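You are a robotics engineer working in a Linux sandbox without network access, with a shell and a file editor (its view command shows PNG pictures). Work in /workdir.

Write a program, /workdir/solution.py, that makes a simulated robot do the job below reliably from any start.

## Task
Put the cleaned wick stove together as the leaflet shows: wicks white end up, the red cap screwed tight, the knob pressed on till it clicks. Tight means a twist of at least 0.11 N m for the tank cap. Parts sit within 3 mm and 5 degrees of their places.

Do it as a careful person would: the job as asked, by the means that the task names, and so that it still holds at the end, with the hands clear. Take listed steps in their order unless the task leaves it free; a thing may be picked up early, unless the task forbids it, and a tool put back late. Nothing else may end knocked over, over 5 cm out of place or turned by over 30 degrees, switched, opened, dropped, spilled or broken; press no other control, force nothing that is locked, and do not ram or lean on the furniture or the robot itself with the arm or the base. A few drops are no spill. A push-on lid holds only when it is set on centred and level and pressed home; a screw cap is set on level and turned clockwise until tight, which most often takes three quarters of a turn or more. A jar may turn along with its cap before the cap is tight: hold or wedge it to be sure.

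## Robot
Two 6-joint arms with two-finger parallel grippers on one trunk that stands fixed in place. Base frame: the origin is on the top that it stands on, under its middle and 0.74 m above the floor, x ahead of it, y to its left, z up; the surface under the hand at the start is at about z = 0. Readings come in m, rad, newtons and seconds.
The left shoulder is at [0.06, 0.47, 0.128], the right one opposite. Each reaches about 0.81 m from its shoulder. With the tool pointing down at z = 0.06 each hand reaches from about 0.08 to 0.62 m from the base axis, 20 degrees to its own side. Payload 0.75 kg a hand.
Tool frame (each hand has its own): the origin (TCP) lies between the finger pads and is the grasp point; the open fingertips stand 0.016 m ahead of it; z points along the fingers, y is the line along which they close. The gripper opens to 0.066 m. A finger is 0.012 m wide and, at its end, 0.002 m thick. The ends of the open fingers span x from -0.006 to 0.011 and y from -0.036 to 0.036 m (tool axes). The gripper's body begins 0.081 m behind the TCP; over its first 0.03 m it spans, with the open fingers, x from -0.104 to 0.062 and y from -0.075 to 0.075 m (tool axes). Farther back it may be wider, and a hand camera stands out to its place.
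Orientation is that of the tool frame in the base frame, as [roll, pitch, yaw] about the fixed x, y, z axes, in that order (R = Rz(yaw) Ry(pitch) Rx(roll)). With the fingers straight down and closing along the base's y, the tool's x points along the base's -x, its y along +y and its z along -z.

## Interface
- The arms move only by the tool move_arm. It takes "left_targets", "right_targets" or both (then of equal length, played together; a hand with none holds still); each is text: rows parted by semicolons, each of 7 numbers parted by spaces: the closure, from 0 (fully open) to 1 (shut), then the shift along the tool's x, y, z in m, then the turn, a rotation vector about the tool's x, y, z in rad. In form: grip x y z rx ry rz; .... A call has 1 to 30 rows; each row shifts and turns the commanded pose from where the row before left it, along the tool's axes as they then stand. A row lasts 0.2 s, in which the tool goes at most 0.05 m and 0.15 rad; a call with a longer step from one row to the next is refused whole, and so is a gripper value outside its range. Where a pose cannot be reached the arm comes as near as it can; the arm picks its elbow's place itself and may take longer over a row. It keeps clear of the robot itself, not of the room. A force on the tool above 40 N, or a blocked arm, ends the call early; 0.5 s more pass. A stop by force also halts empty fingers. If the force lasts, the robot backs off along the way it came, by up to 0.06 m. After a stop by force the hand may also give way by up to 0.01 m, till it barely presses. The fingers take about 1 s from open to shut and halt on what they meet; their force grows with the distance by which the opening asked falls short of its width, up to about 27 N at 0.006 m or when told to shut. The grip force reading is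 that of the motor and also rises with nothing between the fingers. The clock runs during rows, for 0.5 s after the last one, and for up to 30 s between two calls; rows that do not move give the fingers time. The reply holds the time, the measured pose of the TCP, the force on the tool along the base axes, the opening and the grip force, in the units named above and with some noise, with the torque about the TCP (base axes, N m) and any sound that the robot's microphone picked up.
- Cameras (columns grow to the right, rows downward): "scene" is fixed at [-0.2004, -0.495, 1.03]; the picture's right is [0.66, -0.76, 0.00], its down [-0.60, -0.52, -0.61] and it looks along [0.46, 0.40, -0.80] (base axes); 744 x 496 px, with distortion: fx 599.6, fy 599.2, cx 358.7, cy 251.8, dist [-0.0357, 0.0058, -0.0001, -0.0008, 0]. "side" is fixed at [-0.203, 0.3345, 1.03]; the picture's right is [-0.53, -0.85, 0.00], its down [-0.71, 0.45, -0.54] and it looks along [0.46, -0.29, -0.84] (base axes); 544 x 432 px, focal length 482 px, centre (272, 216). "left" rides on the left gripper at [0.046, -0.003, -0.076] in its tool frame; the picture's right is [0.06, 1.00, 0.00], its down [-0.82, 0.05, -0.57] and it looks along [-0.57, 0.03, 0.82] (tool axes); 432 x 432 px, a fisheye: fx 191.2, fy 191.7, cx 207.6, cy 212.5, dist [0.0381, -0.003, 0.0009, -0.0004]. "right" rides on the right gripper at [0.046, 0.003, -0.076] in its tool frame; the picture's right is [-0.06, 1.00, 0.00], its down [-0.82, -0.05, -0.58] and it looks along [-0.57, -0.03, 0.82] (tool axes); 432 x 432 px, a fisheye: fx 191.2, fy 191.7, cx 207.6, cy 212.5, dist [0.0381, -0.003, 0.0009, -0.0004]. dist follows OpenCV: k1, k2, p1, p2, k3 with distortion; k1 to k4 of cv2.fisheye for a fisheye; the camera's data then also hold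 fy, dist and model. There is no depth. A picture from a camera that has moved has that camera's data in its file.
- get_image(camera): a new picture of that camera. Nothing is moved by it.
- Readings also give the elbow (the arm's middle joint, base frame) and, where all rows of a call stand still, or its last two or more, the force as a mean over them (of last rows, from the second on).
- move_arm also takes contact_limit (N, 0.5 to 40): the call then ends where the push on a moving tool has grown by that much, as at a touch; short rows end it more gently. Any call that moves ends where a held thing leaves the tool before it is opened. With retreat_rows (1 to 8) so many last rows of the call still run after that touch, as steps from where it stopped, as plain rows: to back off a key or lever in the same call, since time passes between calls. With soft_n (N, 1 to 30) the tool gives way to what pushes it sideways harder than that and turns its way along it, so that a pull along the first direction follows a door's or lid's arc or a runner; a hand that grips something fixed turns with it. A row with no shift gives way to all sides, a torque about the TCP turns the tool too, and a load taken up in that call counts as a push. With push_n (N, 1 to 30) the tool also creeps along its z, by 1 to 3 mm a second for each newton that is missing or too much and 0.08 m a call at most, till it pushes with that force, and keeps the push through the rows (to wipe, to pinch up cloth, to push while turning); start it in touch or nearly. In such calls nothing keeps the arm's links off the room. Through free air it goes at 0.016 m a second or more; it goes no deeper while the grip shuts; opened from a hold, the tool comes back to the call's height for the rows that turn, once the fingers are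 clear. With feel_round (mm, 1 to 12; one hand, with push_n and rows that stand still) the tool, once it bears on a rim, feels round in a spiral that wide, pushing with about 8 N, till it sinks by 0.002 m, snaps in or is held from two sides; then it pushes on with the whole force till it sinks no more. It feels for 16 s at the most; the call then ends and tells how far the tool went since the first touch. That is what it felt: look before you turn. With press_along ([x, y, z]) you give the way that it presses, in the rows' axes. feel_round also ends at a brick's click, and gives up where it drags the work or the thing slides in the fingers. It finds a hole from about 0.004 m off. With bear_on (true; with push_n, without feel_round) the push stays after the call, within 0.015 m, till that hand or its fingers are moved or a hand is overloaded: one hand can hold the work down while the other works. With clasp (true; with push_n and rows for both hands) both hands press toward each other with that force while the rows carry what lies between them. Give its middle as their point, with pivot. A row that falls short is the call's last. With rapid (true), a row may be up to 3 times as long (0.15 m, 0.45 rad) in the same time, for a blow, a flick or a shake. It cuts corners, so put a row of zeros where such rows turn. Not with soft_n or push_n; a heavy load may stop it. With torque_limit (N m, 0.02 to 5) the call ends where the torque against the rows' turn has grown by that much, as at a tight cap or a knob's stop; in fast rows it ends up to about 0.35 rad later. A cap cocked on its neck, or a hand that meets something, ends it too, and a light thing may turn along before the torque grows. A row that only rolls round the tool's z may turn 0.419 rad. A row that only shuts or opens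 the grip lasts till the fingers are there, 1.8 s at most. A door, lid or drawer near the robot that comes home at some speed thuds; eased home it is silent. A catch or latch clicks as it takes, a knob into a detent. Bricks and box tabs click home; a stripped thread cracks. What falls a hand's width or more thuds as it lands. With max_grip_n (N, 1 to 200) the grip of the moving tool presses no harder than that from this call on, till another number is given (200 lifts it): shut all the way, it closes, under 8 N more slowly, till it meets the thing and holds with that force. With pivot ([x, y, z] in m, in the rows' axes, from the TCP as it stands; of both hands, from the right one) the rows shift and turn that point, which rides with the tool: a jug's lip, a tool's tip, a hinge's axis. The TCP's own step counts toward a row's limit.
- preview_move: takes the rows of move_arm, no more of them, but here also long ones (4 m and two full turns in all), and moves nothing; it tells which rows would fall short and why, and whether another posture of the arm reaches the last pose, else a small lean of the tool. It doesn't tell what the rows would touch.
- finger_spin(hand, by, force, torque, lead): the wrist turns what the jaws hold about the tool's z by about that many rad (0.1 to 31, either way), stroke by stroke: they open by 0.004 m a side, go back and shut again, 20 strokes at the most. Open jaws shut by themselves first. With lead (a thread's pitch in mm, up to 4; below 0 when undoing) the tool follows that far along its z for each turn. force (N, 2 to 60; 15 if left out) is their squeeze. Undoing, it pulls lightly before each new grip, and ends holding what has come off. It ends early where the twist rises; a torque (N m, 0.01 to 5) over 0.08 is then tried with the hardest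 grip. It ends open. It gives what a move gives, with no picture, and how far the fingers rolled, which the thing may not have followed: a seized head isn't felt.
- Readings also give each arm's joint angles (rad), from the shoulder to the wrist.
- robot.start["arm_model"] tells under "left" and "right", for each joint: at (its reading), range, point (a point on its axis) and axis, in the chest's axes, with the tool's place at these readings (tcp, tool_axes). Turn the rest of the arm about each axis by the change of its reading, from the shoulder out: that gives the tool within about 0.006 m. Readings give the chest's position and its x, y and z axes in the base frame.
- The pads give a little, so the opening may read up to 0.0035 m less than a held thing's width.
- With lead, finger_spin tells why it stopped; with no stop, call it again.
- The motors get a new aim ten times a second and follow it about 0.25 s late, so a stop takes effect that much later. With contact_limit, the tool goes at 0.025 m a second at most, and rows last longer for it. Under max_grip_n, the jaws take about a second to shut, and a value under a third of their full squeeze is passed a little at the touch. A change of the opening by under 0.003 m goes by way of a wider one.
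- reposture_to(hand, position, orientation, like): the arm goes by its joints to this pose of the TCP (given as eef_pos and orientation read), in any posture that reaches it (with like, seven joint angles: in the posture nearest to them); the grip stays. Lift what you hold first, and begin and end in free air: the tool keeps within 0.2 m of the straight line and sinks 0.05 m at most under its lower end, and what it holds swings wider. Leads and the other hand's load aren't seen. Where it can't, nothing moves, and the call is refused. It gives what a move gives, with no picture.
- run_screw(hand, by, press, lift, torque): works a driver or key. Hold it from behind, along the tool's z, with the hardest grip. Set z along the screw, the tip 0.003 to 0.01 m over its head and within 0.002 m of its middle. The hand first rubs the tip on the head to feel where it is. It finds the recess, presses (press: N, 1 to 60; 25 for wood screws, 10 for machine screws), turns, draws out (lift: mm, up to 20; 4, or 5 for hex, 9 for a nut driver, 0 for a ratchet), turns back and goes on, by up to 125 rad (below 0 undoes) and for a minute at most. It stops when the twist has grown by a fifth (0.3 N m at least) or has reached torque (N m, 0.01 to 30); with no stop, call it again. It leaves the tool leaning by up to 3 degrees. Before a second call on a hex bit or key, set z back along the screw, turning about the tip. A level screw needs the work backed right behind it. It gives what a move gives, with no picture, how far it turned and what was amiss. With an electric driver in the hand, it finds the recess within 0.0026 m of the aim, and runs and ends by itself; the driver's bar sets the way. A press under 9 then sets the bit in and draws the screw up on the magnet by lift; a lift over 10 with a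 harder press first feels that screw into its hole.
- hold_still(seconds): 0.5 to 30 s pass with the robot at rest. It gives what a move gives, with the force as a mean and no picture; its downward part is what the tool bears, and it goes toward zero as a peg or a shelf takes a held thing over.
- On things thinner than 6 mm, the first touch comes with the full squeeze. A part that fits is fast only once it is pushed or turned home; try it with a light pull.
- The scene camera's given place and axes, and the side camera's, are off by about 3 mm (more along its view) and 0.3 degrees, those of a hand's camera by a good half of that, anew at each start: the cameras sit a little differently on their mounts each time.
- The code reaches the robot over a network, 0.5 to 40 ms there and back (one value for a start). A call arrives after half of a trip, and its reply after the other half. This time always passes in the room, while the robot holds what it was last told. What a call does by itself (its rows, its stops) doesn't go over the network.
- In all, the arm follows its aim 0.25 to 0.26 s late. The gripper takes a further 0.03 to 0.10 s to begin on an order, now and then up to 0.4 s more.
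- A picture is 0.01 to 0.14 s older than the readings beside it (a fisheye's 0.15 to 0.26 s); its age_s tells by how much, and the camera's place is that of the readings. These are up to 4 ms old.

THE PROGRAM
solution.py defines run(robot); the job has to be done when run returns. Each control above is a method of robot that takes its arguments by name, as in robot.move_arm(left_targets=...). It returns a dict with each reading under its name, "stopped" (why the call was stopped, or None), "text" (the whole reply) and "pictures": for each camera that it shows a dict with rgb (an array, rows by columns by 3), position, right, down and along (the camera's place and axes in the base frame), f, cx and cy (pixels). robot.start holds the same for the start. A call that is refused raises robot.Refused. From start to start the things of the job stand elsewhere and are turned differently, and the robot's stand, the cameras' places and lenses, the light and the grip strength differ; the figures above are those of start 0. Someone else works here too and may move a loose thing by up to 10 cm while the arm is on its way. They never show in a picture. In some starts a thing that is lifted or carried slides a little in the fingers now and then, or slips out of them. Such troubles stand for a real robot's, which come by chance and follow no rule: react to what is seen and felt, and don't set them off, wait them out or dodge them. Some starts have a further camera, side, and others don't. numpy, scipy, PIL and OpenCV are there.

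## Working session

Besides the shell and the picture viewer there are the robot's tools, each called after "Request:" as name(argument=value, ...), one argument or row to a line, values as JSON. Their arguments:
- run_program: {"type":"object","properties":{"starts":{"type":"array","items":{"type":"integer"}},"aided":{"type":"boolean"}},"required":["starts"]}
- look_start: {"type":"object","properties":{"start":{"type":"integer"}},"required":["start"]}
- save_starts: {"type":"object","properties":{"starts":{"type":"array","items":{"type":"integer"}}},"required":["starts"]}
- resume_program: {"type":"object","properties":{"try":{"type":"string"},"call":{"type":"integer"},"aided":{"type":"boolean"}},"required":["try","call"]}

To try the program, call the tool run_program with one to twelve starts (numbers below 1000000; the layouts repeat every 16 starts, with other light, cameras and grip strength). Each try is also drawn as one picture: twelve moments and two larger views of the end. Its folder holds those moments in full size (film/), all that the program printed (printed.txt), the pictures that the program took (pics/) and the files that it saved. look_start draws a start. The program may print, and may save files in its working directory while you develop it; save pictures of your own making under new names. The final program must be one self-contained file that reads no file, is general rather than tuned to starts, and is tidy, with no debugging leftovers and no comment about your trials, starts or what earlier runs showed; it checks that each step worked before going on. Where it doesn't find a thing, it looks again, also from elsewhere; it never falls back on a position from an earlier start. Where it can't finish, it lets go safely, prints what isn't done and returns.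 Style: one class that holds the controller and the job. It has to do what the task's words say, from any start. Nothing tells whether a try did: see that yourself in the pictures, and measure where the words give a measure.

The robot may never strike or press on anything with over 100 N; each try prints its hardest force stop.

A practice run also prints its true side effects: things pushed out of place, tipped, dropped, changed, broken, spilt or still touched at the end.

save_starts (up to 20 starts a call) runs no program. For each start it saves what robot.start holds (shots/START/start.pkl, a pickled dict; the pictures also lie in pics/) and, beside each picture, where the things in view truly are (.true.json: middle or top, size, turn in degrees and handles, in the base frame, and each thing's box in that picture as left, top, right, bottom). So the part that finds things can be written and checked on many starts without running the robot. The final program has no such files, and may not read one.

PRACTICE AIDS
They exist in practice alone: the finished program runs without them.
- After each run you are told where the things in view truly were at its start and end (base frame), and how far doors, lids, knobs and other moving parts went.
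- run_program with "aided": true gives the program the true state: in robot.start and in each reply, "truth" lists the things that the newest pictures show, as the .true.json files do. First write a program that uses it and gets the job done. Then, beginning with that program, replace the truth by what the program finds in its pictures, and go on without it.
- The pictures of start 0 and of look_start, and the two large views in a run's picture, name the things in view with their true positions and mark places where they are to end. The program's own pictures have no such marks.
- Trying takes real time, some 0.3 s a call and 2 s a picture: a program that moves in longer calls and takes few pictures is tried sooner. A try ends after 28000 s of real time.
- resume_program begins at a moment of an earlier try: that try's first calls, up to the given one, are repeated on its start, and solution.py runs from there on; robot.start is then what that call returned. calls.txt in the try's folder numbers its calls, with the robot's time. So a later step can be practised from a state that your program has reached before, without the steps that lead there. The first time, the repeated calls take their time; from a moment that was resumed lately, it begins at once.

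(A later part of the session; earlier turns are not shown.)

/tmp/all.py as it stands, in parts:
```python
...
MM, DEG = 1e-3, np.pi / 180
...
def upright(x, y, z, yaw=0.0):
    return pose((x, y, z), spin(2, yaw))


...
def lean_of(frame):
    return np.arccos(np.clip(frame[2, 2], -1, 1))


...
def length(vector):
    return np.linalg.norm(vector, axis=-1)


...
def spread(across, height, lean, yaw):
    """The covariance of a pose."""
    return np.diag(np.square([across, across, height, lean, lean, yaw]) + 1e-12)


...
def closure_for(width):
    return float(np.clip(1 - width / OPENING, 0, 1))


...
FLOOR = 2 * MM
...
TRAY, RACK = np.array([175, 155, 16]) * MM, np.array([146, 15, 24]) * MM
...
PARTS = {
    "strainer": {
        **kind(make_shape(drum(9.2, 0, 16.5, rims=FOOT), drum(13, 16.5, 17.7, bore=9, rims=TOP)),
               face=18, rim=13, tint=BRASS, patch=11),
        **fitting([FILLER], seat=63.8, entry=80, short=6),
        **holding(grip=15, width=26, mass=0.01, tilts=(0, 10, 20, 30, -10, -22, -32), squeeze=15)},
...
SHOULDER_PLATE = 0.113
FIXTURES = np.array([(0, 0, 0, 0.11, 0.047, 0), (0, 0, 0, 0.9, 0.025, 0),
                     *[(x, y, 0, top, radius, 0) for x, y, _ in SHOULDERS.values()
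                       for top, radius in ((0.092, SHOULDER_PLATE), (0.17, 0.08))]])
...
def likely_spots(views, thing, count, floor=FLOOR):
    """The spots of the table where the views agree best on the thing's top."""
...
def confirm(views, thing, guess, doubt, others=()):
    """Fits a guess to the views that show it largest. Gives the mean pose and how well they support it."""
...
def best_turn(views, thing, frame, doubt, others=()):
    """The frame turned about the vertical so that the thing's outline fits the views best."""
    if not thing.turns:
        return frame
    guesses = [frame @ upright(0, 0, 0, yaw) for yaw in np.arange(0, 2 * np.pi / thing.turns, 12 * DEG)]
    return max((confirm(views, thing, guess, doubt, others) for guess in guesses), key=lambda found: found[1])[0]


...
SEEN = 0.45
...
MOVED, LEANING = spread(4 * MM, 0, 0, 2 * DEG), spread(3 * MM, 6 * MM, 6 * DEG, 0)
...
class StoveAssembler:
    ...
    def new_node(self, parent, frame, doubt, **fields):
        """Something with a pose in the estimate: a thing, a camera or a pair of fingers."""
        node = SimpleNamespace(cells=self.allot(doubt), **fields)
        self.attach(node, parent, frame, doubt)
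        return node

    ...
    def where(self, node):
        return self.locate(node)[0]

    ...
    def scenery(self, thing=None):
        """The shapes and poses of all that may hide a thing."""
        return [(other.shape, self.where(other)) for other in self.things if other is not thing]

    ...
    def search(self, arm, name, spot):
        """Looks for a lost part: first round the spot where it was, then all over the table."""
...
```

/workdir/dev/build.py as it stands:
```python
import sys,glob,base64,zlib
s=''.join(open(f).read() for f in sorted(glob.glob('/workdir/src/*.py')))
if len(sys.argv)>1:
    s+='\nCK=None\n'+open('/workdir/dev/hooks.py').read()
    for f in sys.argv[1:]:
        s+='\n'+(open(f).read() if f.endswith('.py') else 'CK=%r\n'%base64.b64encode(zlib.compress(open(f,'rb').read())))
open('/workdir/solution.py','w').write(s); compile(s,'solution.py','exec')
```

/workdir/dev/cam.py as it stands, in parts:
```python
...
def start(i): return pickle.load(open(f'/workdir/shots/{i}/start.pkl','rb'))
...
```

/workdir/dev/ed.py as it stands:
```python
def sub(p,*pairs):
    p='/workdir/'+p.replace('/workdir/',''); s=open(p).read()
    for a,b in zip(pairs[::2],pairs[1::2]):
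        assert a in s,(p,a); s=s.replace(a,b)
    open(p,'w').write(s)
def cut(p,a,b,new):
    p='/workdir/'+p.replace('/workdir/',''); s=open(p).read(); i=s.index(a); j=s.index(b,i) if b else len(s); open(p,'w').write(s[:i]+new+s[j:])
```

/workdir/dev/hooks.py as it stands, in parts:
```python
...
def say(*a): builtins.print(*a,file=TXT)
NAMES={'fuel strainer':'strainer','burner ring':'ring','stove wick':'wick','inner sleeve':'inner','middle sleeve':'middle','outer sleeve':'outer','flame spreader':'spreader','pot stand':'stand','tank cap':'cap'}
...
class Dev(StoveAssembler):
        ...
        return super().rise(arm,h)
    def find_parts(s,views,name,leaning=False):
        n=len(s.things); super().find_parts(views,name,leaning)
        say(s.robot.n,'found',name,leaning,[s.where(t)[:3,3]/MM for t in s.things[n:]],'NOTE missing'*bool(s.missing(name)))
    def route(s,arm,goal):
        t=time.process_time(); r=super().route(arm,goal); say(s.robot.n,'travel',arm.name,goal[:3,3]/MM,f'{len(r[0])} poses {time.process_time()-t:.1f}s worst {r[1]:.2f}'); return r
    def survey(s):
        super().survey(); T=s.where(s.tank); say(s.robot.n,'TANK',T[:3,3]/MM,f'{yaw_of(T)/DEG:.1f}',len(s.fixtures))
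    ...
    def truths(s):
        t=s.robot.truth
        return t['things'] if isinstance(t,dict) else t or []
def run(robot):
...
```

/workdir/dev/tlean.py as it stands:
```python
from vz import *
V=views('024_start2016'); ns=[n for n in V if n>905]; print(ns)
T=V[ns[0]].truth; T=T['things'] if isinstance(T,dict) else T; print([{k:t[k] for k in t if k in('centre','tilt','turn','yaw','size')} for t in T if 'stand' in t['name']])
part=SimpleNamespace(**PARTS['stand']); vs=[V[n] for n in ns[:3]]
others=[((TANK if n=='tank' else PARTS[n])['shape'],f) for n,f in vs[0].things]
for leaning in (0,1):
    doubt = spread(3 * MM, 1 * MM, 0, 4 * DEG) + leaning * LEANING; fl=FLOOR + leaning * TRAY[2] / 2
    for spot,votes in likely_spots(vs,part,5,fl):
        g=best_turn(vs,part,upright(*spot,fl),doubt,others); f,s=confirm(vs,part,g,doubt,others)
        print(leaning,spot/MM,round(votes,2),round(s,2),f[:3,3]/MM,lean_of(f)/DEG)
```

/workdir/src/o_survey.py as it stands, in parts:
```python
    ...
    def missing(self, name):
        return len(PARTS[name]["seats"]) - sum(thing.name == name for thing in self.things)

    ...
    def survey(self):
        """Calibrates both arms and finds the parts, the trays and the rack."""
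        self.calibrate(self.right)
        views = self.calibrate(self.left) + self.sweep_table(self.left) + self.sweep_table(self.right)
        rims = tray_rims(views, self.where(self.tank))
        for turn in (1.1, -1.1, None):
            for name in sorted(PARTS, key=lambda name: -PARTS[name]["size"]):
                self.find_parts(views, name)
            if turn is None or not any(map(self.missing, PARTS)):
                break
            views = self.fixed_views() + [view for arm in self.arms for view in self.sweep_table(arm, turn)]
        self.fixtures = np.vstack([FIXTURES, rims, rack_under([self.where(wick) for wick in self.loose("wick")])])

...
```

```bash
cd /workdir/dev && cat > drops.py <<'E'
import glob,re
N=0
for f in sorted(glob.glob('/workdir/runs/0*/say.txt')):
    if int(f.split('/')[3][:3])<15: continue
    L=open(f).read().split('\n'); N+=len(L)>900; ph=''; done=False
    for i,l in enumerate(L):
        m=re.match(r'\d+ ===== (\w+)',l)
        if m: cur=m.group(1); k=0; done=False
        if 'inhand' in l: k+=1
        if ('left the tool' in l or 'slipped out' in l) and not done:
            done=True; near=' '.join(L[i-3:i+3]); r=re.search(r'row (\d+)',l)
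            nxt=[x for x in L[i:] if ' found ' in x or 'SEATED' in x][:1]
            print(f.split('/')[3],cur,['lift','travel','hover','hover','hover'][min(k,4)],r and r.group(1),'thud'*('thud' in near),re.sub(r'array|\s+',' ',nxt[0])[3:70] if nxt else '')
print(N)
E
python3 drops.py
```

```text
015_start5 ring travel 1   SEATED ring [0.9 0.7 1.6] [0.7 -0.3 0.5]
016_start11 outer travel 8   SEATED outer [0.3 0.8 -1.1] [0.1 -0.1 0.0]
016_start15 spreader travel 10 thud  SEATED spreader [0.5 0.9 -0.9] [-0.2 0.7 0.0]
016_start15 stand lift 5   SEATED stand [-0.2 0.8 -0.3] [-0.1 0.1 0.2]
016_start17 strainer lift 4  
016_start24 ring travel 1   SEATED ring [1.0 0.9 1.9] [0.2 -0.2 0.2]
017_start34 stand travel 11   found stand False [ ([398.1, 269.7, 4.8])] 
018_start37 stand lift 5   found stand False [ ([398.2, 246.3, 3.3])] 
020_start52 middle lift 5   found middle False [ ([437.1, -522.2, 2.6])] 
020_start53 middle lift None   found middle False [ ([454.5, -485.7, 3.6])] 
022_start70 spreader lift None   found spreader False [ ([190.3, -284.7, 1.3])] 
022_start76 spreader travel 18 thud  found spreader False [ ([208.5, -325.7, 1.7])] 
022_start79 stand travel 9   found stand False [ ([391.9, 229.7, 3.0])] 
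022_start81 stand lift 5   found stand False [ ([401.5, 252.4, 1.2])] 
024_start2016 middle lift 5   found middle False [ ([457.0, -476.1, 4.5])] 
024_start2016 stand travel 27 thud  found stand False [] NOTE missing
024_start2019 ring lift None   found ring False [ ([253.9, -494.6, 4.1])] 
024_start2019 spreader hover None   SEATED spreader [0.0 0.0 0.0] [-0.0 0.0 -0.0]
61
```

```bash
cd /workdir/dev && python3 -c "
from ed import *
sub('src/e_find.py','BOUNDS[1:, 3] > 0.4 * thing.size)','BOUNDS[1:, 3] > 0)')" && python3 tlean.py; cat rest.py; grep checkpoint ../runs/024_start2016/say.txt | tail -7 | tr '\n' ' '; ls tfind.py tmap.py; head -c 1200 tmap.py
```

```text
[910, 913, 916, 919, 922, 925, 928, 931, 935, 938, 941, 944, 947, 951, 954, 957, 960, 963, 967, 970, 973, 976, 979]
[{'centre': [0.479, 0.108, 0.026], 'size': [0.218, 0.228, 0.032], 'yaw': 159.0, 'tilt': 6}]
0 [480.  121.5] 0.5 0.43 [482.21 119.15   1.83] 0.0
0 [432.  325.5] 0.15 0.18 [437.52 325.61   2.32] 0.0
0 [ 358.5 -163.5] 0.14 0 [ 353.45 -163.05    1.9 ] 0.0
0 [285.  196.5] 0.13 0.12 [285.99 189.76   2.07] 0.0
0 [352.5 -66. ] 0.12 0.33 [355.11 -69.23   2.23] 0.0
1 [477.  124.5] 0.43 0.63 [481.3  119.25   7.63] 5.542287360653761
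1 [ 355.5 -157.5] 0.15 0.21 [ 348.58 -157.34   10.79] 9.0707145498133
1 [429.  325.5] 0.15 0.19 [430.24 322.58  11.28] 9.672431868986353
1 [286.5 198. ] 0.13 0.15 [295.38 190.93  19.26] 6.880209914883296
1 [352.5 -63. ] 0.12 0.51 [356.7  -68.68  15.13] 4.480653271616585
def script(s):
    for a in s.arms: a.knows_tank=True
    try:
        for name,part in PARTS.items():
            T=s.where(s.tank); seats=sorted(part["seats"], key=lambda one: -length((T @ one)[:3, 3] - s.left.shoulder))
            done=sum(t.name==name and t.parent is s.tank for t in s.things)
            for seat in seats[done:]:
                m=s.mount(name,seat)
                if name=='cap': s.tighten(m)
                s.todo=getattr(s,'todo',COUNT)-1
                if s.todo==0: return
    finally: s.clear_hands()
COUNT=2
656 checkpoint 701 checkpoint 740 checkpoint 780 checkpoint 803 checkpoint 845 checkpoint 886 checkpoint tfind.py
tmap.py
from vz import *
# tmap.py run ck name x0 x1 y0 y1 step: planner cost over the table
n,d=pickle.load(open(f'/workdir/runs/{sys.argv[1]}/ck_{sys.argv[2]}.pkl','rb'))
s=StoveAssembler.__new__(StoveAssembler); s.__dict__.update(d); s.tried=[]
part=s.loose(sys.argv[3])[0]; part.tilts=PARTS[part.name]['tilts']; x0,x1,y0,y1,st=map(int,sys.argv[4:9])
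B=s.obstacles(s.left,part); B=B[(B[:,4]<.5)&(B[:,2]<.05)]
ys=range(y1,y0-1,-st); print(part.name,'\n    ',' '.join(f'{y:4d}' for y in ys))
for x in range(x1,x0-1,-st):
    o=[]
    for y in ys:
        if (np.hypot(B[:,0]-x*MM,B[:,1]-y*MM)-B[:,4]).min()<part.size/2+.004: o.append('   .'); continue
        s.attach(part,None,upright(x*MM,y*MM,0),MOVED)
        try:
            p=s.plan(part,part.seats[0]); T=s.where(part)@p.hold
            c=s.strain(p.arm,T,s.hull(min(part.width+.016,OPENING),room=.009),s.obstacles(p.arm,part))
            o.append(f'{p.arm.name[0].upper()}{min(c,9.9):.1f}'.replace('0.0','   ').rjust(4))
        except Mishap: o.append('XXXX')
    print(f'{x:4d}',' '.join(o))
```

```bash
cd /workdir/dev && python3 - <<'E'
from ed import *
cut('src/o_survey.py','    def find_parts(','    def survey(','''    def find_parts(self, views, name, may_lean=False):
        """Adds the parts of this name that the views show on the table and that are not yet known."""
        part, wanted, found = SimpleNamespace(**PARTS[name]), self.missing(name), []
        level = spread(3 * MM, 1 * MM, 0, 4 * DEG * bool(part.turns))
        stances = [(FLOOR, level, 0)] + [(FLOOR + TRAY[2] / 2, level + LEANING, 0.07)] * may_lean
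        taken = [(row[:2], row[4]) for row in FIXTURES if row[4] < SHOULDER_PLATE]
        taken += [(self.where(thing)[:2, 3], thing.size / 2) for thing in self.things if thing.name != "stand"]
        for spot, votes in likely_spots(views, part, wanted + 4) if wanted else ():
            if sum(merit > votes + 0.75 for merit, _, _ in found) >= wanted:
                break
            if any(length(spot - at) < 0.8 * (radius + part.size / 2) for at, radius in taken):
                continue
            for height, doubt, handicap in stances:
                guess = best_turn(views, part, upright(*spot, height), doubt, self.scenery())
                frame, support = confirm(views, part, guess, doubt, self.scenery())
                if support > SEEN + handicap and (handicap or support + votes > 0.8):
                    found.append((support + votes - handicap, frame, doubt))
        for _, frame, doubt in sorted(found, key=lambda one: -one[0])[:wanted]:
            self.things.append(self.new_node(None, frame, 2 * doubt, name=name, **PARTS[name]))

''')
sub('src/o_survey.py','''            self.find_parts(views, name)
            if self.missing(name) == wanted and PARTS[name]["size"] > 0.05:
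                self.find_parts(views, name, leaning=True)
''','''            self.find_parts(views, name, may_lean=PARTS[name]["size"] > 0.05)
''')
sub('dev/hooks.py','''    def find_parts(s,views,name,leaning=False):
        n=len(s.things); super().find_parts(views,name,leaning)
        say(s.robot.n,'found',name,leaning,[s.where(t)[:3,3]/MM for t in s.things[n:]],'NOTE missing'*bool(s.missing(name)))''',
'''    def find_parts(s,views,name,may_lean=False):
        n=len(s.things); super().find_parts(views,name,may_lean)
        say(s.robot.n,'found',name,*[np.r_[s.where(t)[:3,3]/MM,lean_of(s.where(t))/DEG] for t in s.things[n:]],'NOTE missing'*bool(s.missing(name)),
            *[f"TRUE {np.array(t['centre'])/MM} {t.get('tilt')}" for t in s.truths() if s.tag and name!='wick' and NAMES.get(t['name'])==name])''')
E
cat > drop.py <<'E'
def script(s):
    rng=np.random.default_rng(int(np.asarray(s.robot.start['pictures']['left']['rgb']).sum())); todo={n for n in('ring','inner','spreader','middle','outer','stand') if rng.random()<(.3 if n=='ring' else .55)}
    send=Dev.send
    def inj(self,arm,commands,**k):
        if arm.held and arm.held.name in todo and len(commands)>12:
            todo.discard(arm.held.name); i=int(len(commands)*rng.uniform(.2,.9)); send(self,arm,commands[:i]); say(self.robot.n,'NOTE inject',arm.held.name,i,len(commands),self.where(arm.held)[:3,3]/MM)
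            arm.closure=closure_for(arm.held.width+12*MM); commands=commands[i:i+1]
        return send(self,arm,commands,**k)
    Dev.send=inj
    s.run()
E
cd ..; python3 dev/build.py dev/drop.py && head -c 600 dev/tfind.py
```

```text
from offline import *
for r in sys.argv[1:]:
    V=views(r); L=list(V.values()); T={}
    for v in L[:16]:
        for t in (v.truth['things'] if isinstance(v.truth,dict) else v.truth or []): T[t['name'],tuple(t['centre'])]=t
    s=world(0); s.things=s.things[:1]; C={}
    s.candidate=lambda n,F,v,su:C.setdefault(n,[]).append(f'{v*100:.0f}/{su*100:.0f}')
    W=[v for v in L if v.tag=='']; t0=time.time()
    for n in sorted(PARTS,key=lambda n:-PARTS[n]['size']): s.find_standing(W,n)
    print(r,len(W),f'{time.time()-t0:.0f}s',' | '.join(n+' '+' '.join(c) for n,c in C.items()),'MISSING',[n for n
```

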